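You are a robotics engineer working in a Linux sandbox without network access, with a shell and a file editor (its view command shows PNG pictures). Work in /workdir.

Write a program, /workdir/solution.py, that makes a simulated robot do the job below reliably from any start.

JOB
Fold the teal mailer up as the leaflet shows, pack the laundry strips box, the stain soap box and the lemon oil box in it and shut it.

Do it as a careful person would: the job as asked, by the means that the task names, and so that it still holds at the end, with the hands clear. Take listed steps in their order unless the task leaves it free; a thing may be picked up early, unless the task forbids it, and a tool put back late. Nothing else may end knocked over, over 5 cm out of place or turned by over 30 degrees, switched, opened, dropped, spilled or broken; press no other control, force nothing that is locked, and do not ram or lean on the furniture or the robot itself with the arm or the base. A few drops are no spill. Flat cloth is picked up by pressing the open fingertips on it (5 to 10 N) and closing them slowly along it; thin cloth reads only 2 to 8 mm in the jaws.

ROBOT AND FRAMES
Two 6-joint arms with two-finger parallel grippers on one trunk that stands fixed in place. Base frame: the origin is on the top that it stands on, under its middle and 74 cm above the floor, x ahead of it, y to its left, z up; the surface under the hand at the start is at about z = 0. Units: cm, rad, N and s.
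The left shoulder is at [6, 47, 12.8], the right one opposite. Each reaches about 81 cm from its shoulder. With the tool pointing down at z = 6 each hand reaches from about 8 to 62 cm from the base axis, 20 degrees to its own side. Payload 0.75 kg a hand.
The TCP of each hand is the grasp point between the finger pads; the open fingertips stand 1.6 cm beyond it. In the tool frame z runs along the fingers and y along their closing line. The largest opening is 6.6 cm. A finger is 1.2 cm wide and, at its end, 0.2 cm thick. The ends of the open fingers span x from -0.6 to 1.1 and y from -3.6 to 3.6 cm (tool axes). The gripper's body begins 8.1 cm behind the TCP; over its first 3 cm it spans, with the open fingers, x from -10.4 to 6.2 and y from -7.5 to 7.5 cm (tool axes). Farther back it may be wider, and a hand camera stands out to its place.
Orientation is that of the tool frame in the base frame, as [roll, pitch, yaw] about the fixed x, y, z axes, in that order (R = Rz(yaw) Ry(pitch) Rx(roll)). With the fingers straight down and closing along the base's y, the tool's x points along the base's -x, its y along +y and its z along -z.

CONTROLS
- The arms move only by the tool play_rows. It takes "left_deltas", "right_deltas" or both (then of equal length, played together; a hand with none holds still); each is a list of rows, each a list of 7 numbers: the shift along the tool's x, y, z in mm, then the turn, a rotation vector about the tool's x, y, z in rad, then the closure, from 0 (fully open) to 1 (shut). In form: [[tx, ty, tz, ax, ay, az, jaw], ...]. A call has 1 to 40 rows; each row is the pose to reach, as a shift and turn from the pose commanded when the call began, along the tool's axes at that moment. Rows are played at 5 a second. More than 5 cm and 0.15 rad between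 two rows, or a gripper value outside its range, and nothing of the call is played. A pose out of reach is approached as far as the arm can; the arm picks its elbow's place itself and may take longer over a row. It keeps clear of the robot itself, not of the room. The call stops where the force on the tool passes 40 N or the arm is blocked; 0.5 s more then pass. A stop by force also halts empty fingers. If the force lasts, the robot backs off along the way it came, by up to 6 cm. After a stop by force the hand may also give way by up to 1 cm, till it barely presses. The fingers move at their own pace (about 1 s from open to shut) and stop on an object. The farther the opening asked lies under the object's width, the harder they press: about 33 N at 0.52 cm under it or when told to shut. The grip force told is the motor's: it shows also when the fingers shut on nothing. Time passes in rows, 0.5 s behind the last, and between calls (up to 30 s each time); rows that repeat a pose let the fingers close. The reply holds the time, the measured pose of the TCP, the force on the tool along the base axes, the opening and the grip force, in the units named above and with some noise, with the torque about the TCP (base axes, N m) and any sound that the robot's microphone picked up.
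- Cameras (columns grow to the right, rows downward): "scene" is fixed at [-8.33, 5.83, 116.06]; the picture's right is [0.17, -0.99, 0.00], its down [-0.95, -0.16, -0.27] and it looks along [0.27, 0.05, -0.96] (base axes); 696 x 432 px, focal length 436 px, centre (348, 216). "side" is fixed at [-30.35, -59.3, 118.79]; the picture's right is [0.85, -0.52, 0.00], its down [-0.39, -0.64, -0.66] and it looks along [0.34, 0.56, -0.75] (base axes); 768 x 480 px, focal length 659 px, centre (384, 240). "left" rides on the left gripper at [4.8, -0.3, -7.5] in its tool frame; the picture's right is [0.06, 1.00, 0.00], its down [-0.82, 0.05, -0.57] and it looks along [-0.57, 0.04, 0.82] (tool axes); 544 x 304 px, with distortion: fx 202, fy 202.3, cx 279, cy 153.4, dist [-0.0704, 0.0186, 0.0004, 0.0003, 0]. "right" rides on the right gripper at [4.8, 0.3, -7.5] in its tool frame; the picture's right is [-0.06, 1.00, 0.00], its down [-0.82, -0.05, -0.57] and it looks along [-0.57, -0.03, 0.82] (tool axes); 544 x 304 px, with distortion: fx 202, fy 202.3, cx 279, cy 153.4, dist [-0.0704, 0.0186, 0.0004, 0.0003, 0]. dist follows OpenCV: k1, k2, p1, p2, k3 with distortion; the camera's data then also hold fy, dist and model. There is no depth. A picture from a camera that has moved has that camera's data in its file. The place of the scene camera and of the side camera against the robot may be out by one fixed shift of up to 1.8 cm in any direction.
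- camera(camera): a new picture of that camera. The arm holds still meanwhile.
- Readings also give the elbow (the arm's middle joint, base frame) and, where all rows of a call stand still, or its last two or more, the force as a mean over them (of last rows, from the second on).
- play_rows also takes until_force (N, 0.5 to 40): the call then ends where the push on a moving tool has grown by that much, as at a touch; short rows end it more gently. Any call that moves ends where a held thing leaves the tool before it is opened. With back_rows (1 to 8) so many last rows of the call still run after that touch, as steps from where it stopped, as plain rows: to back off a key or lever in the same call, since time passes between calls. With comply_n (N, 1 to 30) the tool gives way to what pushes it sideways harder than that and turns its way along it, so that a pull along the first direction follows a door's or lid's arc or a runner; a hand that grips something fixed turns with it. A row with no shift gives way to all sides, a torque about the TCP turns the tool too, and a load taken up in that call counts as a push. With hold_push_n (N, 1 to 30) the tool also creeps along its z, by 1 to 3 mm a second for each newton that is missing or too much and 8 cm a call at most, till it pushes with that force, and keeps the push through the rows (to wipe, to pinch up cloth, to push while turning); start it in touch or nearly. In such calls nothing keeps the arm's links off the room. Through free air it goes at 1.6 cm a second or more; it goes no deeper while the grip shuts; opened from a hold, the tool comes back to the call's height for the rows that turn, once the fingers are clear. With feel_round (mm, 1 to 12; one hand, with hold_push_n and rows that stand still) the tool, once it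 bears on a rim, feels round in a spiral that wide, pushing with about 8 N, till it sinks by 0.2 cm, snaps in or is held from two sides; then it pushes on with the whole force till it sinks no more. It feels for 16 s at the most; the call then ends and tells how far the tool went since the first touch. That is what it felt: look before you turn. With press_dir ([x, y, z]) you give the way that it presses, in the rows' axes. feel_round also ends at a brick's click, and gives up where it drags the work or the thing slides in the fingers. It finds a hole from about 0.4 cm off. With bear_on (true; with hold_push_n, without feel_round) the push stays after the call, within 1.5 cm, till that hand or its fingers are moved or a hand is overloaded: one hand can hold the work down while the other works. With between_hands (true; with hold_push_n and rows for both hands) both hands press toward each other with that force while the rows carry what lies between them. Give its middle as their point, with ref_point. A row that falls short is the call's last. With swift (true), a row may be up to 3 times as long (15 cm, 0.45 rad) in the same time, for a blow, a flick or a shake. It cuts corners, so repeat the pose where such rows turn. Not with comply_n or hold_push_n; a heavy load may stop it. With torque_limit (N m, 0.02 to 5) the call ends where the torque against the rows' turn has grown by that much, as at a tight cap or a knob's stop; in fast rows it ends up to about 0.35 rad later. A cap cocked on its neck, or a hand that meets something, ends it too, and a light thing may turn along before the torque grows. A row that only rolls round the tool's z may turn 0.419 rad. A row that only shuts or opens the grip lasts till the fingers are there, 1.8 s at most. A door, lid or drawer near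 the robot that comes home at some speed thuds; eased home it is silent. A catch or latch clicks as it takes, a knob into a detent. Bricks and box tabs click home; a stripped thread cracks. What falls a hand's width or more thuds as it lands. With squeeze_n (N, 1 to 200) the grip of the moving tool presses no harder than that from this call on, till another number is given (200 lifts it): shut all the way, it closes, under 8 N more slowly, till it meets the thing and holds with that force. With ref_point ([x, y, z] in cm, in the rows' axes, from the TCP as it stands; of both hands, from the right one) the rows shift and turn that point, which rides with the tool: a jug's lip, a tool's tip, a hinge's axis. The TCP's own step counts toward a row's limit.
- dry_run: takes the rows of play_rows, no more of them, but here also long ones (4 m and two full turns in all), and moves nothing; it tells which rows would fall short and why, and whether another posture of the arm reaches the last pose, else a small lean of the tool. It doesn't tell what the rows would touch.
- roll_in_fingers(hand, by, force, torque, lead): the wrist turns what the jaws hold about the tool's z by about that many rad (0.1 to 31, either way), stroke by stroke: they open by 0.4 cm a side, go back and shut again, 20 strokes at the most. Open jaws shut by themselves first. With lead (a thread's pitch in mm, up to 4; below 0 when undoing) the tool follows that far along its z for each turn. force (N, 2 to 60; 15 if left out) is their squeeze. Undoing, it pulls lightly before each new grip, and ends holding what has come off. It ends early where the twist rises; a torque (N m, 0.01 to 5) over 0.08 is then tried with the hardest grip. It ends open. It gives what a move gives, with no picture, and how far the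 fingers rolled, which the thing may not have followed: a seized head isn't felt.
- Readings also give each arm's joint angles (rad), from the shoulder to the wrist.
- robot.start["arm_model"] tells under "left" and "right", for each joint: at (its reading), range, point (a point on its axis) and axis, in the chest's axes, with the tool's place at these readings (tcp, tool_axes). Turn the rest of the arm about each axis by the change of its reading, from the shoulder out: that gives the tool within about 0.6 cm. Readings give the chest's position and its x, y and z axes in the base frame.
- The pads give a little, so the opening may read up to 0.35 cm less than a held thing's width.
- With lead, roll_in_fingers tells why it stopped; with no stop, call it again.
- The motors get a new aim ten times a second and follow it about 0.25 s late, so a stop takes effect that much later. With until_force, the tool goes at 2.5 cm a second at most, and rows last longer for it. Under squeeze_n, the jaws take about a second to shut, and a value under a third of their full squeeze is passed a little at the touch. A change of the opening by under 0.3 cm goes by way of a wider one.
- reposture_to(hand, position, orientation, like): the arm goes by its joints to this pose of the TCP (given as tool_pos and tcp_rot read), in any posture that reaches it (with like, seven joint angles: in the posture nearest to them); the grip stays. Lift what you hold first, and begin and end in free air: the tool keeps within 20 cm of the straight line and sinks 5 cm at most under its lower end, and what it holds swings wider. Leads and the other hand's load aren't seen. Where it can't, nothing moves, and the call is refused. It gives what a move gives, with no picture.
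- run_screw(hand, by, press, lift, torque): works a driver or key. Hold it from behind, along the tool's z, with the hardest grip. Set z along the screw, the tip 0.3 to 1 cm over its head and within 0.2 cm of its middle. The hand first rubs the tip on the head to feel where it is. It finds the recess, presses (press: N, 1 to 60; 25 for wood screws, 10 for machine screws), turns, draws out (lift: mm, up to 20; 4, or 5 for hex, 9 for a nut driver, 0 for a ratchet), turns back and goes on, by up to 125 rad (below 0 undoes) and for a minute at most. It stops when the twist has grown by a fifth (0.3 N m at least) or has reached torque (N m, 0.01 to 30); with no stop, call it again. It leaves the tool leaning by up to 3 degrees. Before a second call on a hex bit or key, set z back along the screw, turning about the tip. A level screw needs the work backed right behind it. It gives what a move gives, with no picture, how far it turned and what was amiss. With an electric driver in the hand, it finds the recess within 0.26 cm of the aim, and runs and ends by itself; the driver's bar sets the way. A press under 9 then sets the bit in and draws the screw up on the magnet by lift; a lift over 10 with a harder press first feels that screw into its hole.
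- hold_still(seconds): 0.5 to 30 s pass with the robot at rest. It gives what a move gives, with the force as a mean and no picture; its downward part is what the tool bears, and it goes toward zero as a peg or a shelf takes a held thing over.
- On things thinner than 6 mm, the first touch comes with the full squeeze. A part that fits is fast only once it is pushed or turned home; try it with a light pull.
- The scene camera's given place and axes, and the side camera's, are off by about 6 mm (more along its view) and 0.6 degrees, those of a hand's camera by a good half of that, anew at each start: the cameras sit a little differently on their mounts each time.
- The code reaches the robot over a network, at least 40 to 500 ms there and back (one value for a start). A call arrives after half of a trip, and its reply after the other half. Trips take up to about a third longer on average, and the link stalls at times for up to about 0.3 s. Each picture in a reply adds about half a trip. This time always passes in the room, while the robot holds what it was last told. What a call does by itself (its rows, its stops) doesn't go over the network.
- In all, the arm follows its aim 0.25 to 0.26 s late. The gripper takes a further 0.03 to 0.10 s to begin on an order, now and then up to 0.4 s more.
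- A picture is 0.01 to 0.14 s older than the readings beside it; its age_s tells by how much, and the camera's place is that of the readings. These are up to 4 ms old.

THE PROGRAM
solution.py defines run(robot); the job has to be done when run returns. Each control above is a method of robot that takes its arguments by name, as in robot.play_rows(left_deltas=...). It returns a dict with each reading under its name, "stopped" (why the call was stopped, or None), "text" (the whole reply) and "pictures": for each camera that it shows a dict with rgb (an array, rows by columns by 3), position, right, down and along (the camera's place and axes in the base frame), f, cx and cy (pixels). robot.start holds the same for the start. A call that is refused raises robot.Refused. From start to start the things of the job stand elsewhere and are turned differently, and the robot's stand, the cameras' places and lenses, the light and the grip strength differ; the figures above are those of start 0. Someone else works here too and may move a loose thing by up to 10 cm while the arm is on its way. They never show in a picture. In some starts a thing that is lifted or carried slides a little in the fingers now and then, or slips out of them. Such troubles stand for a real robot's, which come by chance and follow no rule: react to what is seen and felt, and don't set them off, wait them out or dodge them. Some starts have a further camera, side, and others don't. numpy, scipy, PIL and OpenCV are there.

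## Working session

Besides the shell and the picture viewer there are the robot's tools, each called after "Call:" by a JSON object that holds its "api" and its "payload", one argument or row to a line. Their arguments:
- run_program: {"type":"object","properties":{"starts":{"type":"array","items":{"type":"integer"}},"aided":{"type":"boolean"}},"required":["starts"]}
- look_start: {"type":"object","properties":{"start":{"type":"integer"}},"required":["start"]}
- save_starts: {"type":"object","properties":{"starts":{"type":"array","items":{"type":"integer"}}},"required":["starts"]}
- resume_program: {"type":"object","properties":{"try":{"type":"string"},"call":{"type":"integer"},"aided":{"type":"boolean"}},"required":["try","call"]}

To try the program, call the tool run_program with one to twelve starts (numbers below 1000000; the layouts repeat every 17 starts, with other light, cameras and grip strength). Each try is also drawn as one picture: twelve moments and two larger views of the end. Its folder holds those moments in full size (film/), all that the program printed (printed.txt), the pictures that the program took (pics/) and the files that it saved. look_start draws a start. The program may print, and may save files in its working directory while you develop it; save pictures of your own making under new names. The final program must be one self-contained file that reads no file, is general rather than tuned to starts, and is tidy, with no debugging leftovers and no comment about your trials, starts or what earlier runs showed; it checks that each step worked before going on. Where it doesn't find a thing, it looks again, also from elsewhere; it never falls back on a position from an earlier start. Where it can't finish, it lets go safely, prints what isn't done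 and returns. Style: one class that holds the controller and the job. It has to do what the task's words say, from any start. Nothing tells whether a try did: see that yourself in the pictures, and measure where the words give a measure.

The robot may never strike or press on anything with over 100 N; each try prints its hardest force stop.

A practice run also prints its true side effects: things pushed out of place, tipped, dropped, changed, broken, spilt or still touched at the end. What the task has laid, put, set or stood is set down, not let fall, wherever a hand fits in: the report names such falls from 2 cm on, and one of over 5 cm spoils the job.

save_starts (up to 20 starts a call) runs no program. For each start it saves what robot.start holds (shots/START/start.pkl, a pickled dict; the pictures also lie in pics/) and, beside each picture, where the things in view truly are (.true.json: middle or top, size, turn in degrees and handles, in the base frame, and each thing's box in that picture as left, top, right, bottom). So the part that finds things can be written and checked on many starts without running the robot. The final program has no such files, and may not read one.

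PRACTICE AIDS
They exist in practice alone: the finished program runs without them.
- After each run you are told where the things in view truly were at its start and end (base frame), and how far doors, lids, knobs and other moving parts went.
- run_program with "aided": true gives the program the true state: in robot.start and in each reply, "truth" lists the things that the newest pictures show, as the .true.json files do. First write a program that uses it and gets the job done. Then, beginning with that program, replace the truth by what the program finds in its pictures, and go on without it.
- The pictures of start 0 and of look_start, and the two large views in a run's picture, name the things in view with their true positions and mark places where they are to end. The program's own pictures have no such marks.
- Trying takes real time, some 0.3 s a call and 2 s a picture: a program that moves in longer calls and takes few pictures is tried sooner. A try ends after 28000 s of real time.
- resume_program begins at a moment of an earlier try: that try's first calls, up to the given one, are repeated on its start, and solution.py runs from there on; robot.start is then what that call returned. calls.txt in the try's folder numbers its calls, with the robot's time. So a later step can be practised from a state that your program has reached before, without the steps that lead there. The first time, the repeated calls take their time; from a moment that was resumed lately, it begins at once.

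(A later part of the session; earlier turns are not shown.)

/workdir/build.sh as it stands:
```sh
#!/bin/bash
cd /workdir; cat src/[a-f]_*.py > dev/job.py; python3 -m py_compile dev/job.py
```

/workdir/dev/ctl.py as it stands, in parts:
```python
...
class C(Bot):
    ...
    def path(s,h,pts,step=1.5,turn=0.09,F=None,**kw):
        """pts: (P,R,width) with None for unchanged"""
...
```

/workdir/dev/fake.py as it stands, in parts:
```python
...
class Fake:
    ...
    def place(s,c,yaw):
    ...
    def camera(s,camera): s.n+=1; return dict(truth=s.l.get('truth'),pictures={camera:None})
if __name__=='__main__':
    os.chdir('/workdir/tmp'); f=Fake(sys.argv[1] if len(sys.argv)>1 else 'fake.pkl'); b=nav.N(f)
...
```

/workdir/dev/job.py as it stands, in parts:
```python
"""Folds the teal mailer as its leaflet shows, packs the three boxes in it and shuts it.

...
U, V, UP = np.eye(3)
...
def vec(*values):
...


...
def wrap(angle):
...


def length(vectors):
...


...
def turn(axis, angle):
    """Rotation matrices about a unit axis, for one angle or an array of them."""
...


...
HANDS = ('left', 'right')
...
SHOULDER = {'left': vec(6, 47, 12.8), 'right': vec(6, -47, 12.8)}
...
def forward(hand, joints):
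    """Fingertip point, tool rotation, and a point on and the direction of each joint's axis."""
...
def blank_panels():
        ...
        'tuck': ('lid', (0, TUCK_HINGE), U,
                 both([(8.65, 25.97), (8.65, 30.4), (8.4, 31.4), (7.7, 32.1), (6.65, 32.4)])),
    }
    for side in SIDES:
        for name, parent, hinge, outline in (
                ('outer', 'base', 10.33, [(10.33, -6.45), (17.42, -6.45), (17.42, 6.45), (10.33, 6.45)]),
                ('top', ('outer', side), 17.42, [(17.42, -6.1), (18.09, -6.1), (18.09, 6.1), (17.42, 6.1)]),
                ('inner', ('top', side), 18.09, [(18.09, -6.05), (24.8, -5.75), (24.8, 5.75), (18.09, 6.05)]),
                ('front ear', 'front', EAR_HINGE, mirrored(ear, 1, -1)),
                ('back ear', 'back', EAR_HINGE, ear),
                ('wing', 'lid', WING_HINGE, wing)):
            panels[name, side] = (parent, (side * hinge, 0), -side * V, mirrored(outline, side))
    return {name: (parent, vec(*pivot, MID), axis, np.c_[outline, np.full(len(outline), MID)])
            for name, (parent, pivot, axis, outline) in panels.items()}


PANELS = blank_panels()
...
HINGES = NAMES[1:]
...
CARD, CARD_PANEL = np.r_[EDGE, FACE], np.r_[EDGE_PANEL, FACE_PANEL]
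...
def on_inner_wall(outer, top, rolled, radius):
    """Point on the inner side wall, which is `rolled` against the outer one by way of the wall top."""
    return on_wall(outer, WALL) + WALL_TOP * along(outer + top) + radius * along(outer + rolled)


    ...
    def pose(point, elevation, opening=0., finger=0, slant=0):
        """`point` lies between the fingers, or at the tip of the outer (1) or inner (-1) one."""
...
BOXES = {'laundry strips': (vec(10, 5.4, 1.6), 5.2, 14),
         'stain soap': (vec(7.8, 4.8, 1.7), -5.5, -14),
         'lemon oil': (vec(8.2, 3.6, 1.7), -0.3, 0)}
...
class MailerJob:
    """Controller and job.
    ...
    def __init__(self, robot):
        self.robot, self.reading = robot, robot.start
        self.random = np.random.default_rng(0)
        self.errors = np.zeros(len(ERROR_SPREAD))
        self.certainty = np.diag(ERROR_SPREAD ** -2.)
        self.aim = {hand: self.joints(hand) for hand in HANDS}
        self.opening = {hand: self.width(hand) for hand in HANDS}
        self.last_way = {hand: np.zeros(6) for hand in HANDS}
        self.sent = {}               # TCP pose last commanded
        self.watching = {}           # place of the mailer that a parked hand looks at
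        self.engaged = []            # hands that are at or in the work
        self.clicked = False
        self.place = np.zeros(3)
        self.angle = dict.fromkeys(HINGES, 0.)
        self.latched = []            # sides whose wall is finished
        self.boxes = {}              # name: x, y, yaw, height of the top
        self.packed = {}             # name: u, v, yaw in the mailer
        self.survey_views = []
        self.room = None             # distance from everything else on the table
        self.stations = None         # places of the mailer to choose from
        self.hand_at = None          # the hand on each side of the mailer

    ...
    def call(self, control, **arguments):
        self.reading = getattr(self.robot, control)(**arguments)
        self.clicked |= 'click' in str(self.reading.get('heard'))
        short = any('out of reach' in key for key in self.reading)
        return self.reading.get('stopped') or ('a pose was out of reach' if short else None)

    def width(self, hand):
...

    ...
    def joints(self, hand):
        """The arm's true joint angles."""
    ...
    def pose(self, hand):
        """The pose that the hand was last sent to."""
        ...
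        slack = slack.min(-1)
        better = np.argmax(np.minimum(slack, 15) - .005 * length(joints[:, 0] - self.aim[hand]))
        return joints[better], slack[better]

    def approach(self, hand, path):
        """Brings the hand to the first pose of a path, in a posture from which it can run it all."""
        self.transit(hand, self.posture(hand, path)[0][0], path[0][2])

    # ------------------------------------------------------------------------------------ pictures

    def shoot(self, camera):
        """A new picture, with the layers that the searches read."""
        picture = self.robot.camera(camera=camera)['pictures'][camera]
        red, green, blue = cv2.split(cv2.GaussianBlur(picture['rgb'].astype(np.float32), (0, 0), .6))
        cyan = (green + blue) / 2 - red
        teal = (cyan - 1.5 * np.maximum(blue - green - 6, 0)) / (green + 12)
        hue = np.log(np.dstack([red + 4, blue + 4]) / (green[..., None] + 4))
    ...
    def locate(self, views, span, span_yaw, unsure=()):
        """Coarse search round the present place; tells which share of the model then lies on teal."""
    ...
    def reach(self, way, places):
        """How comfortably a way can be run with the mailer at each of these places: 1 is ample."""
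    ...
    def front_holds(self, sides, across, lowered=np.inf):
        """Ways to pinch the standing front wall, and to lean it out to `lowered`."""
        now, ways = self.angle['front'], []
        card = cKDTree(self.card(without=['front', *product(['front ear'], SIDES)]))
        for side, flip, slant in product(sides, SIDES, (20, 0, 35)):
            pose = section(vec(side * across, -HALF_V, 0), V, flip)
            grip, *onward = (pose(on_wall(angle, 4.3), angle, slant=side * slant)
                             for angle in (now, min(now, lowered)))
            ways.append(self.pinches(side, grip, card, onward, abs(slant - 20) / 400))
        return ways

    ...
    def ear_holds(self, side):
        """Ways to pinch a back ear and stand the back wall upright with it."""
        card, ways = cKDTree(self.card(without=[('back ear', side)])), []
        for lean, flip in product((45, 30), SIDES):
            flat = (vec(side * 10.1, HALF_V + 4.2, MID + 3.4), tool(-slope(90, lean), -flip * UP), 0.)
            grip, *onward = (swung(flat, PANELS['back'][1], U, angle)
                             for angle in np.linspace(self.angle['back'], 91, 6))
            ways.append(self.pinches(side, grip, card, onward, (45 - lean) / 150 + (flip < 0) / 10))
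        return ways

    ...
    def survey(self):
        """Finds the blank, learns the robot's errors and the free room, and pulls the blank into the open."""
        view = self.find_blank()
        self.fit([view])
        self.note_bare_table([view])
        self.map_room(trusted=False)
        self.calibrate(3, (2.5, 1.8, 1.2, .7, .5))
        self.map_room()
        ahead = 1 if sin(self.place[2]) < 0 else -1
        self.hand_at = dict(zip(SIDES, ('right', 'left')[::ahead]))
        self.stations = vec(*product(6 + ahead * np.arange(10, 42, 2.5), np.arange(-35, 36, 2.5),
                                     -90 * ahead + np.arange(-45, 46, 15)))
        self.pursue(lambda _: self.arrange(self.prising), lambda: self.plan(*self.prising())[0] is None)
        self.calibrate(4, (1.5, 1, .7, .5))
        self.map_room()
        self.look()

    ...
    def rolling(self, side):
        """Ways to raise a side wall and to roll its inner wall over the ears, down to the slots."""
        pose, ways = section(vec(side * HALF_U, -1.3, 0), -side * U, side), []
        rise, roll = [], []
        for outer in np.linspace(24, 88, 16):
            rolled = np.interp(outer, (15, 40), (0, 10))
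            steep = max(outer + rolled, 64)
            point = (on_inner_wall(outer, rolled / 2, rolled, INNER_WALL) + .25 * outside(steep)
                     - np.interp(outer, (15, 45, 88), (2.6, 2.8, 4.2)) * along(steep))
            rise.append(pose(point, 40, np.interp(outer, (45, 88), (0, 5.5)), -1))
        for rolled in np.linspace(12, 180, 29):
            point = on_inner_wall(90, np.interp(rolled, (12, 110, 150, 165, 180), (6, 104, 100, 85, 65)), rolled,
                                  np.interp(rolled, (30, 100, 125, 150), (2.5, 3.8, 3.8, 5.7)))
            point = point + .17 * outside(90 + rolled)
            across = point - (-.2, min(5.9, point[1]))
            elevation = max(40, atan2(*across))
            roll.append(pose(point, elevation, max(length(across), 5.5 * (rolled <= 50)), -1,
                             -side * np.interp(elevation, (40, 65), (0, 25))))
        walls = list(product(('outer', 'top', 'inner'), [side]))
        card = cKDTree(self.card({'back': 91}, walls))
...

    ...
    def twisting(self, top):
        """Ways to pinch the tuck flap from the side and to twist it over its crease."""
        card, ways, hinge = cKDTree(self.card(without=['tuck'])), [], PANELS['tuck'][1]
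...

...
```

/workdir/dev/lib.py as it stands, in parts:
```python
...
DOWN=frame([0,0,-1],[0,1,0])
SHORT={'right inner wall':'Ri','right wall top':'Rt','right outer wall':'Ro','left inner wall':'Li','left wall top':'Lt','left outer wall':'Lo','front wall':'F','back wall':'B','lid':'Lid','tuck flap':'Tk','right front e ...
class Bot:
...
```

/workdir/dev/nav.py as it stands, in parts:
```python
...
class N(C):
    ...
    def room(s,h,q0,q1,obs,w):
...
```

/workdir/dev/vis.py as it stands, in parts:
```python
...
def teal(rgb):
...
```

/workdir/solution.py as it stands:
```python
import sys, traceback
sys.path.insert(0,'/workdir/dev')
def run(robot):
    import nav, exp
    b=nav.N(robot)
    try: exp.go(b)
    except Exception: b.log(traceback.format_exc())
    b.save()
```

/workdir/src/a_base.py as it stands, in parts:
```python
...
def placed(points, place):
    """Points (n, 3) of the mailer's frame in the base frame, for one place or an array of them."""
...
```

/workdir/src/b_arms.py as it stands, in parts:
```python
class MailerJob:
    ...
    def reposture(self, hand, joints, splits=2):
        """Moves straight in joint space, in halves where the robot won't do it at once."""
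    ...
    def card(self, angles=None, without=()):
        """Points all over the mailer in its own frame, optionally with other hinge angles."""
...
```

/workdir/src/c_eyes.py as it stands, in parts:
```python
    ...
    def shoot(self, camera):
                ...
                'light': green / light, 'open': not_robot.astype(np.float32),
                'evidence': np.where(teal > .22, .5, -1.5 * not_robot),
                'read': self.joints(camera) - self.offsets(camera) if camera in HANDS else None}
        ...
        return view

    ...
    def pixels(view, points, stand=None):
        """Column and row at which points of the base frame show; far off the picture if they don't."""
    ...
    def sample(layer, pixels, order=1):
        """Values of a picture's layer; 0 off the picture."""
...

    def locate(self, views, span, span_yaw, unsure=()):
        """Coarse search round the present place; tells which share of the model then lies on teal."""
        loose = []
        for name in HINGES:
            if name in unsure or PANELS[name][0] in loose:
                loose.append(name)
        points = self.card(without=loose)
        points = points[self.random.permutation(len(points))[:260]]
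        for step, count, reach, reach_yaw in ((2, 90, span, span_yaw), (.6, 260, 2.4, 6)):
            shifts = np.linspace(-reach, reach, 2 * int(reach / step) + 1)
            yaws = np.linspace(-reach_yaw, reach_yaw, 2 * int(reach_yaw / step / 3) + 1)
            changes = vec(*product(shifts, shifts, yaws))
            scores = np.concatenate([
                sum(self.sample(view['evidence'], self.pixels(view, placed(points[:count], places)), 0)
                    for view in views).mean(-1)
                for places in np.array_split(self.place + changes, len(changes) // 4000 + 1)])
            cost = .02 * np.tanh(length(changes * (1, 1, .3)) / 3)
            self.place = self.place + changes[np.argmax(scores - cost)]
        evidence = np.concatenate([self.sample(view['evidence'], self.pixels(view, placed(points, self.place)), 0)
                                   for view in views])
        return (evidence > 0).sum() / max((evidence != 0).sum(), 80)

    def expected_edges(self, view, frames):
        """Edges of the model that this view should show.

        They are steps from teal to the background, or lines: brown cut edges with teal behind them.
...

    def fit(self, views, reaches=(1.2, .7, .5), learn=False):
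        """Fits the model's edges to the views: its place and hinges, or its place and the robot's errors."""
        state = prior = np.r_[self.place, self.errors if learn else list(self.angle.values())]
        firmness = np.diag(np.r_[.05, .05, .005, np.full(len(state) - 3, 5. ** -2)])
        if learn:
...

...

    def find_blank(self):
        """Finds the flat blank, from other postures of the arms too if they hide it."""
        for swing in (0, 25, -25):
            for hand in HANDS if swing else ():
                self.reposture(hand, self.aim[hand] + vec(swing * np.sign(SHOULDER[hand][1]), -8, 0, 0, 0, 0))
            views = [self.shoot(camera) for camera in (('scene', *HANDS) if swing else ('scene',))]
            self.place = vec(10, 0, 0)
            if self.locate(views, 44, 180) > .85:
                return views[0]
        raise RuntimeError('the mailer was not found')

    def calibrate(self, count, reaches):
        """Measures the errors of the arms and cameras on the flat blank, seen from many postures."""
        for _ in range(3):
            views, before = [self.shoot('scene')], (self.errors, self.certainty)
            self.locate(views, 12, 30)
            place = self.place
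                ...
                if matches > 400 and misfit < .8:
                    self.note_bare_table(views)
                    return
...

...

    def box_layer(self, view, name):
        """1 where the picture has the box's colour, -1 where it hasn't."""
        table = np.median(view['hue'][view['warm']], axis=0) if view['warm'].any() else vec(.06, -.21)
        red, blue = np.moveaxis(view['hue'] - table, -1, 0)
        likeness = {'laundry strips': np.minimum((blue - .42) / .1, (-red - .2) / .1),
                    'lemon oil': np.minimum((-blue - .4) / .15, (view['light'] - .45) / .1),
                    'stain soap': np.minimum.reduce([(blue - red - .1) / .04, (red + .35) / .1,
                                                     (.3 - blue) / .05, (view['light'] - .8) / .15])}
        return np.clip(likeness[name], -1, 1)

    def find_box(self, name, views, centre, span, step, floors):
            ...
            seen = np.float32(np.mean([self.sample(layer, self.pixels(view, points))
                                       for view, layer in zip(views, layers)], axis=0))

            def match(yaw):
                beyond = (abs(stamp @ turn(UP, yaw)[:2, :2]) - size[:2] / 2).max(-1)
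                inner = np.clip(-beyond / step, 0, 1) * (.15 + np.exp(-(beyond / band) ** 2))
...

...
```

```bash
cd /workdir; df -h . | tail -1; ls runs/049_start2/pics | head -5; du -sh runs; cat > dev/debug.py <<'EOF'
import sys, json, pickle, time, traceback, os, builtins
sys.path.insert(0,'/workdir/dev')
import importlib, job
from job import *
np.set_printoptions(precision=2,suppress=True,linewidth=170)
LONG={'front':'front wall','back':'back wall','lid':'lid','tuck':'tuck flap'}; SH={'front':'F','back':'B','lid':'Lid','tuck':'Tk'}
for s,n in((1,'right'),(-1,'left')):
    c=n[0].upper()
    for k,l,sh in(('outer','outer wall',c+'o'),('top','wall top',c+'t'),('inner','inner wall',c+'i'),('front ear','front ear','e'+c+'F'),('back ear','back ear','e'+c+'B'),('wing','lid wing','w'+c)):
        LONG[k,s]=f'{n} {l}'; SH[k,s]=sh
KEEP=('picture','camera','read')
class Debug(MailerJob):
    def __init__(s,robot,out='log.txt'):
        super().__init__(robot); s.n=0; s.T={}; s.out=open(out,'w'); s.records=[]; s.fresh={}; s.t0=time.process_time(); s.told={}; s.pics=[]
        job.print=s.log
        s.note(robot.start)
    def log(s,*a): builtins.print(s.n,*a,file=s.out,flush=True)
    def note(s,r):
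        for t in r.get('truth') or []: s.T[t['name']]=t; s.fresh[t['name']]=t
    def call(s,control,**k):
        try: r=super().call(control,**k)
        except s.robot.Refused as e: s.n+=1; s.log('  REFUSED',control,str(e)[:200]); raise
        s.n+=1; s.note(s.reading)
        if r: s.log('  STOP',control,r[:110],[v for kk,v in s.reading.items() if 'out of reach' in kk])
        if s.reading.get('heard'): s.log('  heard',s.reading['heard'])
        return r
    def shoot(s,camera):
        real=s.robot
        class Tap:
            def camera(_,camera):
                r=real.camera(camera=camera); s.note(r); return r
        s.robot=Tap()
        try: v=super().shoot(camera)
        finally: s.robot=real
        s.n+=1; v['n']=s.n
        s.pics.append(dict(n=s.n,camera=camera,read=v['read'],picture={k:x for k,x in v['picture'].items() if k!='rgb'},png=cv2.imencode('.png',v['picture']['rgb'])[1] if CFG.get('png') else None))
        return v
    def state(s): return dict(place=s.place.copy(),angle=dict(s.angle),errors=s.errors.copy())
    def report(s,tag):
        m=s.fresh.get('teal mailer') or s.T.get('teal mailer'); t=''
        if m:
            d=vec(*m['centre'][:2],m['yaw'])-s.place; d[2]=wrap(d[2]); t=f" off {d[0]:.1f},{d[1]:.1f},{d[2]:.0f}"+(f" tilt {m['tilt']}" if m['tilt'] else '')
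        out=[]
        for k,l in LONG.items():
            tr=s.fresh.get('teal mailer '+l); e=s.angle[k]
            if tr and (abs(tr['now']-e)>6 or abs(tr['now']-s.told.get(k,0))>6): out.append(f"{SH[k]}={e:.0f}/{tr['now']:.0f}"); s.told[k]=tr['now']
            elif not tr and abs(e-s.told.get(k,0))>8: out.append(f"{SH[k]}={e:.0f}"); s.told[k]=e
        s.log(tag,f"{s.place[0]:.1f},{s.place[1]:.1f},{s.place[2]:.0f}"+t,' '.join(out))
    def track(s,views,unsure=()):
        rec=dict(ns=[v['n'] for v in views],before=s.state(),unsure=unsure,truth=dict(s.fresh)); s.records.append(rec)
        try: super().track(views,unsure)
        finally: rec['after']=s.state(); s.report('look' if not s.engaged and len(s.watching)==2 else ' glance'); s.fresh={}
    def fit(s,views,*a,learn=False,**k):
        rec=dict(ns=[v['n'] for v in views],before=s.state(),truth=dict(s.fresh),learn=True)
        r=super().fit(views,*a,learn=learn,**k)
        if learn:
            s.records.append(rec); rec['after']=s.state(); s.report(f'calib {r[0]} {r[1]:.2f}'); s.fresh={}
            if CFG.get('verbose'): s.log('  L',s.errors[:12],'\n    R',s.errors[12:24],'\n    S',s.errors[24:])
        return r
    def transit(s,hand,*a,**k):
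        r=super().transit(hand,*a,**k)
        if r<-.3: s.log(f'  tight transit {hand} {r:.1f}')
        return r
    def plan(s,works,holds,shape):
        st,ways=super().plan(works,holds,shape); p=s.place if st is None else st
        s.log('  plan','stay' if st is None else st,*[f"{w.hand}#{[id(x) for x in L].index(id(w))}/{len(L)} m{w.margin:.1f} r{s.reach(w,p[None])[0]:.1f}" for w,L in zip(ways,(works,holds))])
        return st,ways
    def follow(s,hand,path,push=0,*a,**k):
        super().follow(hand,path,push,*a,**k)
        if CFG.get('verbose') or push:
            M=turn(UP,s.place[2]); P=forward(hand,s.joints(hand))[0]
            if CFG.get('verbose'): s.log('   ',hand[0],np.round((P-s.place*(1,1,0))@M,1),'err',np.round((P-s.pose(hand)[0])@M,1),'F',np.round(vec(*s.reading[hand+'_force'])@M),'w',s.width(hand))
    def find_box(s,name,views,centre,span,step,floors):
        b,sc=super().find_box(name,views,centre,span,step,floors); t=s.T.get(name+' box')
        if span<5 or CFG.get('verbose'): s.log('  box',name,views[0]['camera'],b,f'{sc:.2f}',*(('off',vec(*t['centre'][:2],t['yaw'],t['foot_top_z'][1])-b) if t else ()))
        return b,sc
    def save(s,name):
        d={k:v for k,v in s.__dict__.items() if k not in('robot','out','records','pics','reading','survey_views','t0')}
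        if d['room'] is not None: d['room']=d['room'].astype(np.float16)
        pickle.dump(d,open(name,'wb'))
    def load(s,name):
        s.__dict__.update(pickle.load(open(name,'rb'))); s.room=s.room.astype(float)
    def steps(s):
        def wrapped(i,what,f):
            def g():
                if i: s.save(f'cp{i:02d}.pkl')
                s.log(f'== {i} {what}  cpu {time.process_time()-s.t0:.0f}')
                f()
            return what,g
        L=[wrapped(i,*x) for i,x in enumerate(super().steps())]
        return L[CFG.get('first',0):CFG.get('last',99)+1]
CFG={}
def main(robot):
    CFG.update(json.load(open('/workdir/dev/cfg.json')))
    b=Debug(robot)
    try:
        if CFG.get('load'): b.load(CFG['load'])
        b.run(); b.save(f"cp{min(CFG.get('last',98)+1,99):02d}.pkl")
    except Exception: b.log(traceback.format_exc()[-1500:])
    b.log(f'cpu {time.process_time()-b.t0:.0f}')
    pickle.dump((b.records,b.pics),open('records.pkl','wb'))
EOF
cat > dev/stub.py <<'EOF'
import sys
sys.path.insert(0,'/workdir/dev')
def run(robot):
    import debug
    debug.main(robot)
EOF
cp dev/stub.py solution.py
cat > tmp/t_start.py <<'EOF'
import sys,pickle,json,time; sys.path.insert(0,'/workdir/dev')
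from debug import *
class Still:
    class Refused(Exception): pass
    def __init__(s,i): s.start=pickle.load(open(f'/workdir/shots/{i}/start.pkl','rb')); s.truth=json.load(open(f'/workdir/shots/{i}/pics/000_scene.true.json'))['things']
    def camera(s,camera): return dict(pictures=s.start['pictures'],truth=s.truth)
if __name__=='__main__':
  for i in range(17):
    b=Debug(Still(i),'/dev/stdout'); t=time.time()
    v=b.shoot('scene'); b.place=vec(10,0,0); q=b.locate([v],44,180); t1=time.time(); r=b.fit([v]); b.report(f'{i} {q:.2f} {r[0]} {r[1]:.2f} {t1-t:.1f}s')
    out=[]
    for n in BOXES:
        box,sc=MailerJob.find_box(b,n,[v],vec(10,0),45,.4,[.9]); tr=b.T[n+' box']; out.append(f"{sc:.2f} {length(box[:2]-tr['centre'][:2]):.1f} {(box[2]-tr['yaw']+90)%180-90:.0f}")
    print('      ',out,f'{time.time()-t1:.1f}',flush=True)
EOF
python3 tmp/t_start.py | cat
```

```text
/dev/vda        252G  2.6G   79G   4% /
544_scene.json
544_scene.png
545_side.json
545_side.png
546_scene.json
1.1G	runs
1 0 0.97 178 0.37 1.1s 5.9,24.9,-61 off 1.4,-0.4,-0 
       ['0.23 1.1 0', '0.40 51.6 -42', '0.83 1.4 -0'] 0.3
1 1 0.97 152 0.25 1.1s 11.0,-25.3,88 off -1.0,2.7,-1 
       ['0.18 32.1 -36', '0.19 68.8 32', '0.76 2.7 1'] 0.2
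1 2 0.99 123 0.19 1.1s 9.1,19.7,-111 off 1.7,0.6,-0 
       ['0.47 1.3 0', '0.92 1.4 0', '0.85 1.6 1'] 0.3
1 3 0.94 38 1.98 1.1s 16.5,21.8,34 off -10.0,1.1,-112 
       ['0.37 1.3 -1', '0.39 40.8 -67', '0.84 1.4 -0'] 0.2
1 4 0.97 188 0.18 1.1s 10.7,22.6,-64 off -0.7,0.5,-0 
       ['0.35 1.2 0', '0.44 61.5 -16', '0.84 0.7 -0'] 0.3
1 5 0.93 174 0.22 1.1s 11.1,27.6,-89 off -1.4,0.5,-1 
       ['0.32 1.4 -1', '0.26 36.7 -63', '0.77 1.9 2'] 0.2
1 6 0.90 164 0.31 1.1s 5.2,17.4,-96 off -1.5,1.4,1 
       ['0.31 2.2 -0', '0.29 10.4 1', '0.87 2.4 -2'] 0.2
1 7 0.89 17 2.33 1.1s 9.7,15.4,19 off -4.7,2.8,-123 
       ['0.41 1.6 0', '0.86 1.4 -1', '0.72 1.6 -6'] 0.2
1 8 0.98 148 0.25 1.1s 9.1,24.8,-60 off -0.6,1.0,-1 
       ['0.31 1.0 0', '0.29 57.8 -50', '0.68 1.2 -12'] 0.2
1 9 0.91 31 1.96 1.1s 16.3,20.2,37 off -9.7,0.8,-122 
       ['0.29 1.4 0', '0.32 7.4 -0', '0.90 1.4 0'] 0.2
1 10 0.95 170 0.33 1.0s 14.4,16.7,-109 off -0.4,1.7,-0 
       ['0.27 2.0 2', '0.37 8.1 0', '0.73 2.1 4'] 0.2
1 11 0.95 169 0.25 1.1s 5.0,19.3,-84 off -0.1,-0.5,-1 
       ['0.32 0.9 -0', '0.40 43.7 24', '0.82 0.7 1'] 0.2
1 12 0.97 58 1.50 1.0s 9.3,25.9,40 off -8.5,-1.3,-112 
       ['0.29 1.0 -0', '0.36 9.3 0', '0.67 0.4 4'] 0.2
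1 13 0.96 143 0.24 1.1s 11.2,20.1,-81 off -0.0,1.3,0 
       ['0.24 1.4 0', '0.52 61.2 -9', '0.74 1.5 0'] 0.2
1 14 0.95 185 0.23 1.1s 13.4,27.6,-110 off -2.2,1.0,0 
       ['0.42 2.1 2', '0.78 2.1 -2', '0.86 2.0 -1'] 0.2
1 15 0.93 48 1.82 1.0s 10.3,19.8,27 off -7.8,0.3,-114 
       ['0.33 2.3 -0', '0.42 44.3 -16', '0.79 2.5 -1'] 0.2
1 16 0.96 55 1.83 1.1s 7.0,28.0,39 off -7.1,-3.1,-113 
       ['0.44 2.8 -0', '0.76 2.9 5', '0.65 3.0 2'] 0.2
```

```bash
cd /workdir; cat > tmp/t_box.py <<'EOF'
import sys; sys.path.insert(0,'/workdir/tmp')
from t_start import *
rows=[]
for i in range(17):
    b=Debug(Still(i),'/dev/null'); v=b.shoot('scene'); c=b.pixels(v,vec(*b.T['stain soap box']['centre']))
    def crop(im): return cv2.resize(cv2.getRectSubPix(im,(110,110),tuple(map(float,c))),(165,165),interpolation=cv2.INTER_CUBIC)
    L=np.dstack([(b.box_layer(v,n)+1)*127 for n in BOXES]).astype(np.uint8)
    rows.append(np.vstack([crop(v['picture']['rgb'][:,:,::-1].copy()),crop(L)]))
    tab=np.median(v['hue'][v['warm']],axis=0); o=[]
    for n in BOXES:
        t=b.T[n+' box']; box,sc=MailerJob.find_box(b,'lemon oil',[v],vec(10,0),45,.4,[.9]); d=box[:2]-b.T['lemon oil box']['centre'][:2]
        g=vec(*product(np.linspace(-.4,.4,9)*t['size'][0],np.linspace(-.35,.35,5)*t['size'][1],[2.55])); p=b.pixels(v,placed(g,vec(*(t['centre'][:2]+d),t['yaw'])))
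        o.append(np.r_[[np.median(b.sample(v['hue'][...,k],p))-tab[k] for k in(0,1)],np.median(b.sample(v['light'],p))])
    print(i,tab,*o)
rows.append(rows[0]*0)
cv2.imwrite('tmp/v.png',np.vstack([np.hstack(rows[:9]),np.hstack(rows[9:])]))
EOF
python3 tmp/t_box.py
```

```text
0 [ 0.01 -0.18] [-0.17  0.28  0.62] [-0.04  0.02  1.19] [ 0.15 -1.14  0.94]
1 [ 0.03 -0.14] [-0.03  0.15  0.35] [-0.03  0.05  1.16] [ 0.14 -1.04  1.08]
2 [ 0.05 -0.18] [-0.33  0.4   0.64] [-0.09  0.08  1.46] [ 0.09 -1.07  1.13]
3 [ 0.02 -0.2 ] [-0.23  0.32  0.5 ] [-0.04  0.03  1.1 ] [ 0.14 -1.03  1.02]
4 [-0.   -0.17] [-0.24  0.34  0.61] [-0.05  0.03  1.07] [ 0.15 -1.04  0.83]
5 [ 0.03 -0.19] [-0.24  0.31  0.56] [-0.05  0.01  0.99] [ 0.15 -1.06  0.93]
6 [ 0.01 -0.2 ] [-0.22  0.33  0.64] [-0.05  0.04  1.21] [ 0.15 -1.11  0.77]
7 [ 0.04 -0.17] [-0.3   0.37  0.7 ] [-0.09  0.06  1.43] [ 0.1  -1.09  1.07]
8 [ 0.02 -0.2 ] [-0.17  0.27  0.67] [-0.02  0.04  1.33] [ 0.14 -0.79  0.91]
9 [-0.02 -0.14] [-0.25  0.33  0.67] [-0.04  0.03  1.35] [ 0.15 -1.09  0.99]
10 [-0.03 -0.14] [-0.26  0.34  0.72] [-0.04  0.04  1.36] [ 0.15 -1.15  0.98]
11 [-0.01 -0.17] [-0.26  0.36  0.62] [-0.04  0.04  1.36] [ 0.15 -1.02  1.05]
12 [ 0.02 -0.15] [-0.21  0.34  0.71] [-0.05  0.04  1.4 ] [ 0.15 -0.98  1.01]
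13 [-0.05 -0.12] [-0.24  0.33  0.68] [-0.03  0.03  1.32] [ 0.15 -1.03  1.  ]
14 [ 0.03 -0.17] [-0.28  0.34  0.6 ] [-0.11  0.04  1.03] [ 0.1  -1.06  0.97]
15 [-0.   -0.18] [-0.22  0.34  0.69] [-0.04  0.04  1.45] [ 0.15 -1.05  1.01]
16 [ 0.03 -0.18] [-0.36  0.39  0.63] [-0.08  0.06  1.2 ] [ 0.09 -0.68  0.96]
```

View /workdir/tmp/v.png

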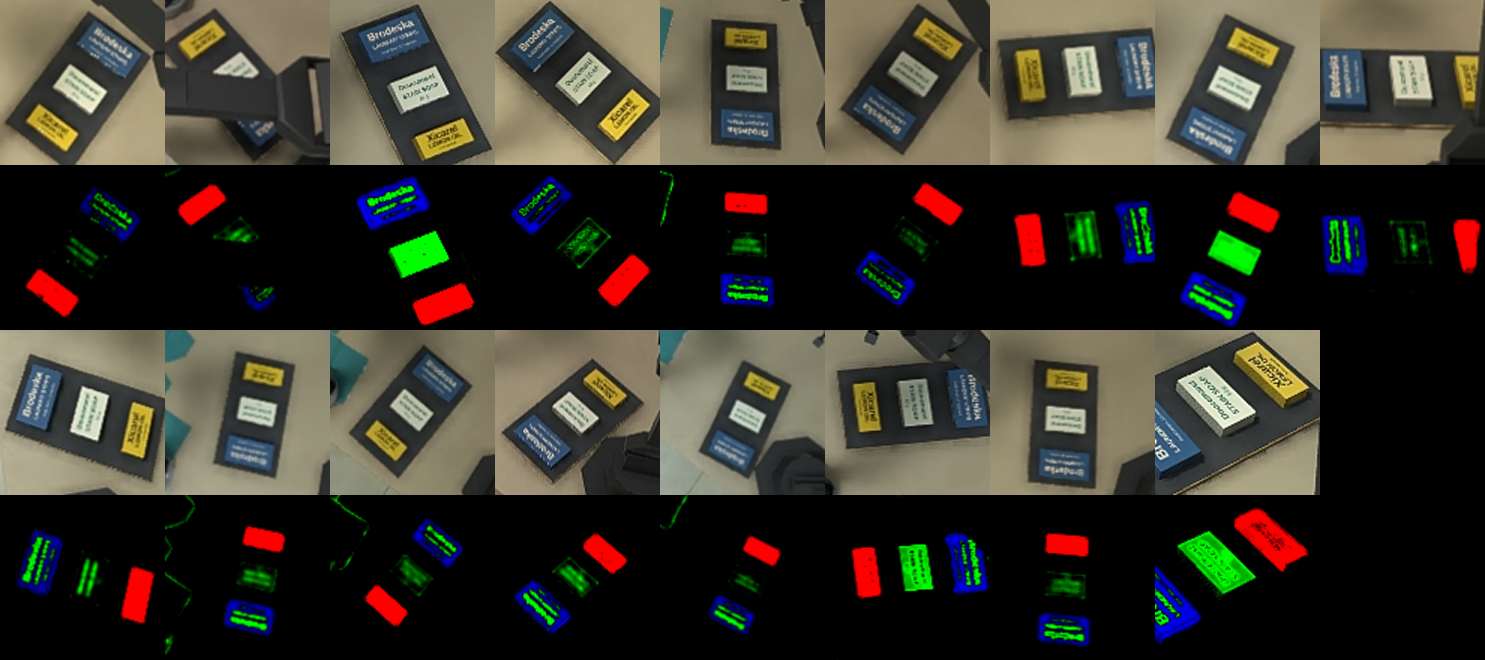

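```bash
cd /workdir; cat > tmp/ed.py <<'EOF'
import glob
def sub(old,new,count=1):
    hits=[p for p in sorted(glob.glob('/workdir/src/*.py')) if old in open(p).read()]
    assert len(hits)==1 and (count!=1 or open(hits[0]).read().count(old)==1),(len(hits),old[:80])
    s=open(hits[0]).read(); open(hits[0],'w').write(s.replace(old,new))
def method(name,new):
    """replace a whole method"""
    import re
    for p in sorted(glob.glob('/workdir/src/*.py')):
        s=open(p).read(); m=re.search(r'(    @staticmethod\n)?    def '+name+r'\(.*?(?=\n    def |\n    @static|\n    # ---|\n\ndef |\Z)',s,re.S)
        if m: open(p,'w').write(s[:m.start()]+(new.strip('\n')+'\n' if new else '')+s[m.end()+(0 if new else 1):]); return
    raise KeyError(name)
EOF
python3 - <<'EOF'
import sys; sys.path.insert(0,'/workdir/tmp')
from ed import *
method('find_blank','''
    def find_blank(self):
        """Finds the flat blank, from other postures of the arms too if they hide it."""
        for swing in (0, 25, -25):
            for hand in HANDS if swing else ():
                self.reposture(hand, self.aim[hand] + vec(swing * np.sign(SHOULDER[hand][1]), -8, 0, 0, 0, 0))
            view, guesses = self.shoot('scene'), []
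            for yaw in range(-180, 180, 45):
                self.place = vec(10, 0, yaw)
                self.locate([view], 44, 24)
                guesses.append((self.fit([view], (1.5, .8), loose=False)[0], tuple(self.place)))
            matches, self.place = max(guesses)[0], vec(*max(guesses)[1])
            if matches > 80:
                return view
        raise RuntimeError('the mailer was not found')
''')
sub("def fit(self, views, reaches=(1.2, .7, .5), learn=False):","def fit(self, views, reaches=(1.2, .7, .5), learn=False, loose=True):")
sub("np.full(len(state) - 3, 5. ** -2)])","np.full(len(state) - 3, 5. ** -2 if loose else 1e4)])")
sub("        self.fit([view])\n        self.note_bare_table([view])","        self.note_bare_table([view])")
method('note_bare_table','''
    def table_hue(self, view):
        """The table's colour in this view."""
        ground = vec(*product(self.place[0] + np.arange(-14, 24, 1.5), np.arange(-40, 40, 1.5), [0]))
        pixels = self.pixels(view, ground)
        columns, rows = np.rint(pixels[self.sample(view['warm'], pixels, 0) > 0]).astype(int).T
        return np.median(view['hue'][rows, columns], axis=0) if len(rows) > 20 else vec(.06, -.21)

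    def note_bare_table(self, views):
        """Keeps for each view where it shows nothing but the table and the flat blank."""
        for view in views:
            hue = cv2.GaussianBlur(view['hue'], (0, 0), 1.2)
            bare = (length(hue - self.table_hue(view)) < .055) & (view['light'] > .4)
            blank = self.pixels(view, placed(CARD, self.place))
            blank = np.int32(blank[blank[:, 0] > -990])
            if len(blank):
                over_blank = cv2.fillConvexPoly(np.zeros(bare.shape, np.uint8), cv2.convexHull(blank), 1) > 0
                bare |= ndimage.binary_dilation((view['teal'] > .22) & over_blank, iterations=4)
            self.survey_views.append((view, ndimage.binary_erosion(bare, iterations=2)))
''')
method('box_layer','''
    def box_layer(self, view, name):
        """1 where the picture has the box's colour, -1 where it hasn't."""
        red, blue = np.moveaxis(view['hue'] - self.table_hue(view), -1, 0)
        likeness = {'laundry strips': np.minimum((blue - .33) / .06, (-red - .17) / .06),
                    'lemon oil': np.minimum((-blue - .4) / .15, (view['light'] - .45) / .1),
                    'stain soap': np.minimum.reduce([(blue - red - .1) / .04, (red + .3) / .06,
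                                                     (.2 - blue) / .04, (view['light'] - .75) / .15])}
        return np.clip(likeness[name], -1, 1)
''')
sub("""                                       for view, layer in zip(views, layers)], axis=0))
""","""                                       for view, layer in zip(views, layers)], axis=0))
            lettering = cv2.getStructuringElement(cv2.MORPH_ELLIPSE, (int(.8 / step) * 2 + 1,) * 2)
            seen = cv2.morphologyEx(seen, cv2.MORPH_CLOSE, lettering)
""")
EOF
./build.sh; sed -i 's/v=b.shoot(.scene.); b.place=vec(10,0,0); q=b.locate(\[v\],44,180); t1/v=b.find_blank(); q=0; t1/' tmp/t_start.py; python3 tmp/t_start.py | paste - -
```

```text
1 0 0.00 178 0.37 1.7s 5.9,24.9,-61 off 1.4,-0.4,-0 	       ['0.74 1.1 0', '0.89 1.6 0', '0.84 1.4 -0'] 0.2
1 1 0.00 152 0.25 1.6s 11.0,-25.3,88 off -1.0,2.7,-1 	       ['0.26 2.8 -1', '0.19 68.8 32', '0.76 2.7 1'] 0.2
1 2 0.00 123 0.19 1.7s 9.1,19.7,-111 off 1.7,0.6,-0 	       ['0.68 1.5 2', '0.90 1.4 0', '0.85 1.6 1'] 0.2
1 3 0.00 150 0.35 1.7s 7.6,22.2,-78 off -1.1,0.7,0 	       ['0.80 1.3 -0', '0.94 1.2 0', '0.85 1.4 -1'] 0.2
1 4 0.00 188 0.18 1.7s 10.7,22.6,-64 off -0.7,0.5,-0 	       ['0.68 1.2 1', '0.92 1.1 0', '0.85 0.7 -0'] 0.2
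1 5 0.00 174 0.22 1.7s 11.1,27.6,-89 off -1.4,0.5,-1 	       ['0.65 1.8 -2', '0.92 1.6 -0', '0.77 1.5 0'] 0.2
1 6 0.00 164 0.30 1.7s 5.2,17.4,-96 off -1.5,1.4,1 	       ['0.66 2.2 2', '0.92 2.5 1', '0.87 2.1 -2'] 0.2
1 7 0.00 128 0.28 1.6s 3.4,18.6,-104 off 1.6,-0.4,-0 	       ['0.71 1.6 0', '0.91 1.4 -1', '0.72 1.6 -6'] 0.2
1 8 0.00 148 0.24 1.6s 9.1,24.8,-60 off -0.6,1.0,-1 	       ['0.67 1.0 0', '0.87 1.1 0', '0.66 0.6 -12'] 0.2
1 9 0.00 158 0.24 1.7s 8.0,20.4,-85 off -1.4,0.6,-0 	       ['0.78 1.4 0', '0.95 1.2 -1', '0.90 1.4 0'] 0.2
1 10 0.00 170 0.33 1.7s 14.4,16.7,-109 off -0.4,1.7,-0 	       ['0.54 1.8 -6', '0.89 2.0 0', '0.72 2.1 4'] 0.2
1 11 0.00 169 0.25 1.7s 5.0,19.3,-84 off -0.1,-0.5,-1 	       ['0.61 0.9 0', '0.90 0.7 -1', '0.83 0.7 1'] 0.2
1 12 0.00 140 0.22 1.6s 0.0,24.8,-71 off 0.8,-0.2,-1 	       ['0.59 1.4 2', '0.87 0.8 0', '0.67 0.4 4'] 0.2
1 13 0.00 143 0.24 1.6s 11.2,20.1,-81 off -0.0,1.3,0 	       ['0.55 1.8 0', '0.87 1.3 -0', '0.73 1.5 0'] 0.2
1 14 0.00 185 0.22 1.7s 13.4,27.6,-110 off -2.2,1.0,0 	       ['0.69 1.7 3', '0.95 2.1 -2', '0.87 2.0 -1'] 0.2Traceback (most recent call last):
  File "/workdir/tmp/t_start.py", line 10, in <module>
    v=b.find_blank(); q=0; t1=time.time(); r=b.fit([v]); b.report(f'{i} {q:.2f} {r[0]} {r[1]:.2f} {t1-t:.1f}s')
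  File "/workdir/dev/job.py", line 829, in find_blank
    self.reposture(hand, self.aim[hand] + vec(swing * np.sign(SHOULDER[hand][1]), -8, 0, 0, 0, 0))
    ~~~~~~~~~~~~~~^^^^^^^^^^^^^^^^^^^^^^^^^^^^^^^^^^^^^^^^^^^^^^^^^^^^^^^^^^^^^^^^^^^^^^^^^^^^^^^^
  File "/workdir/dev/job.py", line 423, in reposture
    stopped = self.call('reposture_to', hand=hand, position=point.tolist(),
                        orientation=Rotation.from_matrix(rotation).as_euler('xyz').tolist(),
                        like=np.insert(np.radians(joints * JOINT_SIGN[hand]), 2, 0).tolist())
  File "/workdir/dev/debug.py", line 21, in call
    try: r=super().call(control,**k)
           ~~~~~~~~~~~~^^^^^^^^^^^^^
  File "/workdir/dev/job.py", line 378, in call
    self.reading = getattr(self.robot, control)(**arguments)
                   ~~~~~~~^^^^^^^^^^^^^^^^^^^^^
AttributeError: 'Still' object has no attribute 'reposture_to'
```

```bash
cd /workdir; cat > tmp/t1.py <<'EOF'
import sys; sys.path.insert(0,'/workdir/tmp')
from t_start import *
b=Debug(Still(15),'/dev/null'); v=b.shoot('scene'); print(b.T['teal mailer'])
for yaw in range(-180,180,45):
    b.place=vec(10,0,yaw); q=b.locate([v],44,24); p=b.place; print(yaw,p,round(q,2),b.fit([v],(1.5,.8),loose=False),b.place)
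cv2.imwrite('tmp/v.png',np.hstack([v['picture']['rgb'][:,:,::-1],np.dstack([np.uint8((v['evidence']+1.5)*120)]*3)]))
EOF
python3 tmp/t1.py
```

```text
{'name': 'teal mailer', 'centre': [2.5, 20.1, 0.2], 'size': [20.6, 12.8, 0.3], 'yaw': -87.0, 'tilt': 0, 'foot_top_z': [0.0, 0.3], 'box': [259, 225, 335, 284]}
-180 [   8.    25.2 -198. ] 0.86 (43, np.float64(2.013899829549763)) [   8.83   25.06 -195.46]
-135 [   0.2   27.8 -111. ] 0.9 (24, np.float64(2.5017399529811692)) [  -0.4    24.95 -104.2 ]
-90 [   0.    26.6 -108. ] 0.9 (38, np.float64(1.956173667458343)) [ -0.71  23.57 -99.77]
-45 [  4.  16. -61.] 0.84 (51, np.float64(2.6357622897307906)) [  5.54  15.82 -56.83]
0 [ 9.4 15.8 30. ] 0.9 (41, np.float64(2.841837627742806)) [10.18 15.77 28.82]
45 [10.6 18.  19. ] 0.91 (48, np.float64(2.30185251606251)) [ 9.52 17.81 20.51]
90 [ 11.6  19.2 114. ] 0.78 (6, np.float64(0.4846873287412996)) [ 12.51  19.84 115.64]
135 [  8.6  26.  139. ] 0.88 (63, np.float64(1.43659776442472)) [  6.14  24.24 144.68]
```

View /workdir/tmp/v.png

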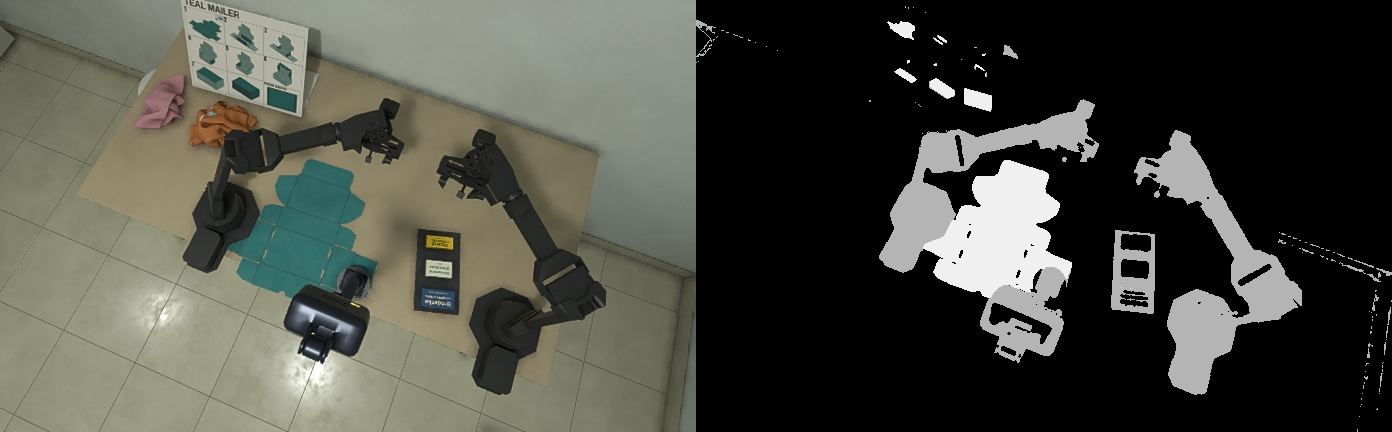

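```bash
cd /workdir; python3 - <<'EOF'
import sys; sys.path.insert(0,'/workdir/tmp')
from ed import *
method('locate','''
    def locate(self, views, span, span_yaw, unsure=()):
        """Coarse search round the present place; tells which share of the model then lies on teal."""
        loose = []
        for name in HINGES:
            if name in unsure or PANELS[name][0] in loose:
                loose.append(name)
        points = self.random.permutation(self.card(without=loose))

        def evidence(places, count):
            return np.concatenate([self.sample(view['evidence'], self.pixels(view, placed(points[:count], places)), 0)
                                   for view in views], -1)

        shifts = np.arange(-span, span + 1, 2)
        places = self.place + vec(*product(shifts, shifts, np.arange(-span_yaw, span_yaw + 1, 6)))
        for count, keep, step in ((80, 150, 1), (200, 12, .5), (400, 3, .25), (400, 1, 0)):
            scores = np.concatenate([evidence(part, count).mean(-1)
                                     for part in np.array_split(places, len(places) // 4000 + 1)])
            scores -= .02 * np.tanh(length((places - self.place) * (1, 1, .3)) / 3)
            best = places[np.argsort(-scores)[:keep]]
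            places = (best[:, None] + step * vec(*product((-1, 0, 1), (-1, 0, 1), (-3, 0, 3)))).reshape(-1, 3)
        self.place = best[0]
        seen = evidence(self.place, 400)
        return (seen > 0).sum() / max((seen != 0).sum(), 120)
''')
sub("np.where(teal > .22, .5, -1.5 * not_robot)","np.where(teal > .22, .6, -1. * not_robot)")
sub("range(-180, 180, 45):\n                self.place = vec(10, 0, yaw)\n                self.locate([view], 44, 24)","range(-180, 180, 60):\n                self.place = vec(10, 0, yaw)\n                self.locate([view], 44, 30)")
EOF
./build.sh; python3 tmp/t_start.py | paste - - | cut -c1-70
```

```text
1 0 0.00 178 0.37 2.0s 5.9,24.9,-61 off 1.4,-0.4,-0 	       ['0.74 1.1
1 1 0.00 152 0.25 1.9s 11.0,-25.3,88 off -1.0,2.7,-1 	       ['0.26 2.
1 2 0.00 123 0.19 1.9s 9.1,19.7,-111 off 1.7,0.6,-0 	       ['0.68 1.5
1 3 0.00 150 0.35 1.9s 7.6,22.2,-78 off -1.1,0.7,0 	       ['0.80 1.3 
1 4 0.00 188 0.18 1.8s 10.7,22.6,-64 off -0.7,0.5,-0 	       ['0.68 1.
1 5 0.00 174 0.22 1.8s 11.1,27.6,-89 off -1.4,0.5,-1 	       ['0.65 1.
1 6 0.00 164 0.30 1.8s 5.2,17.4,-96 off -1.5,1.4,1 	       ['0.66 2.2 
1 7 0.00 128 0.28 1.8s 3.4,18.6,-104 off 1.6,-0.4,-0 	       ['0.71 1.
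1 8 0.00 148 0.24 1.8s 9.1,24.8,-60 off -0.6,1.0,-1 	       ['0.67 1.0
1 9 0.00 158 0.24 1.8s 8.0,20.4,-85 off -1.4,0.6,-0 	       ['0.78 1.4
1 10 0.00 170 0.33 1.8s 14.4,16.7,-109 off -0.4,1.7,-0 	       ['0.54 
1 11 0.00 169 0.25 1.8s 5.0,19.3,-84 off -0.1,-0.5,-1 	       ['0.61 0
1 12 0.00 140 0.22 1.8s 0.0,24.8,-71 off 0.8,-0.2,-1 	       ['0.59 1.
1 13 0.00 143 0.24 1.8s 11.2,20.1,-81 off -0.0,1.3,0 	       ['0.55 1.
1 14 0.00 185 0.22 1.9s 13.4,27.6,-110 off -2.2,1.0,0 	       ['0.69 1
1 15 0.00 155 0.22 1.9s 0.6,21.1,-87 off 1.9,-1.0,0 	       ['0.68 2.3
1 16 0.00 143 0.23 2.1s -2.5,26.8,-73 off 2.4,-1.9,-1 	       ['0.61 2
```

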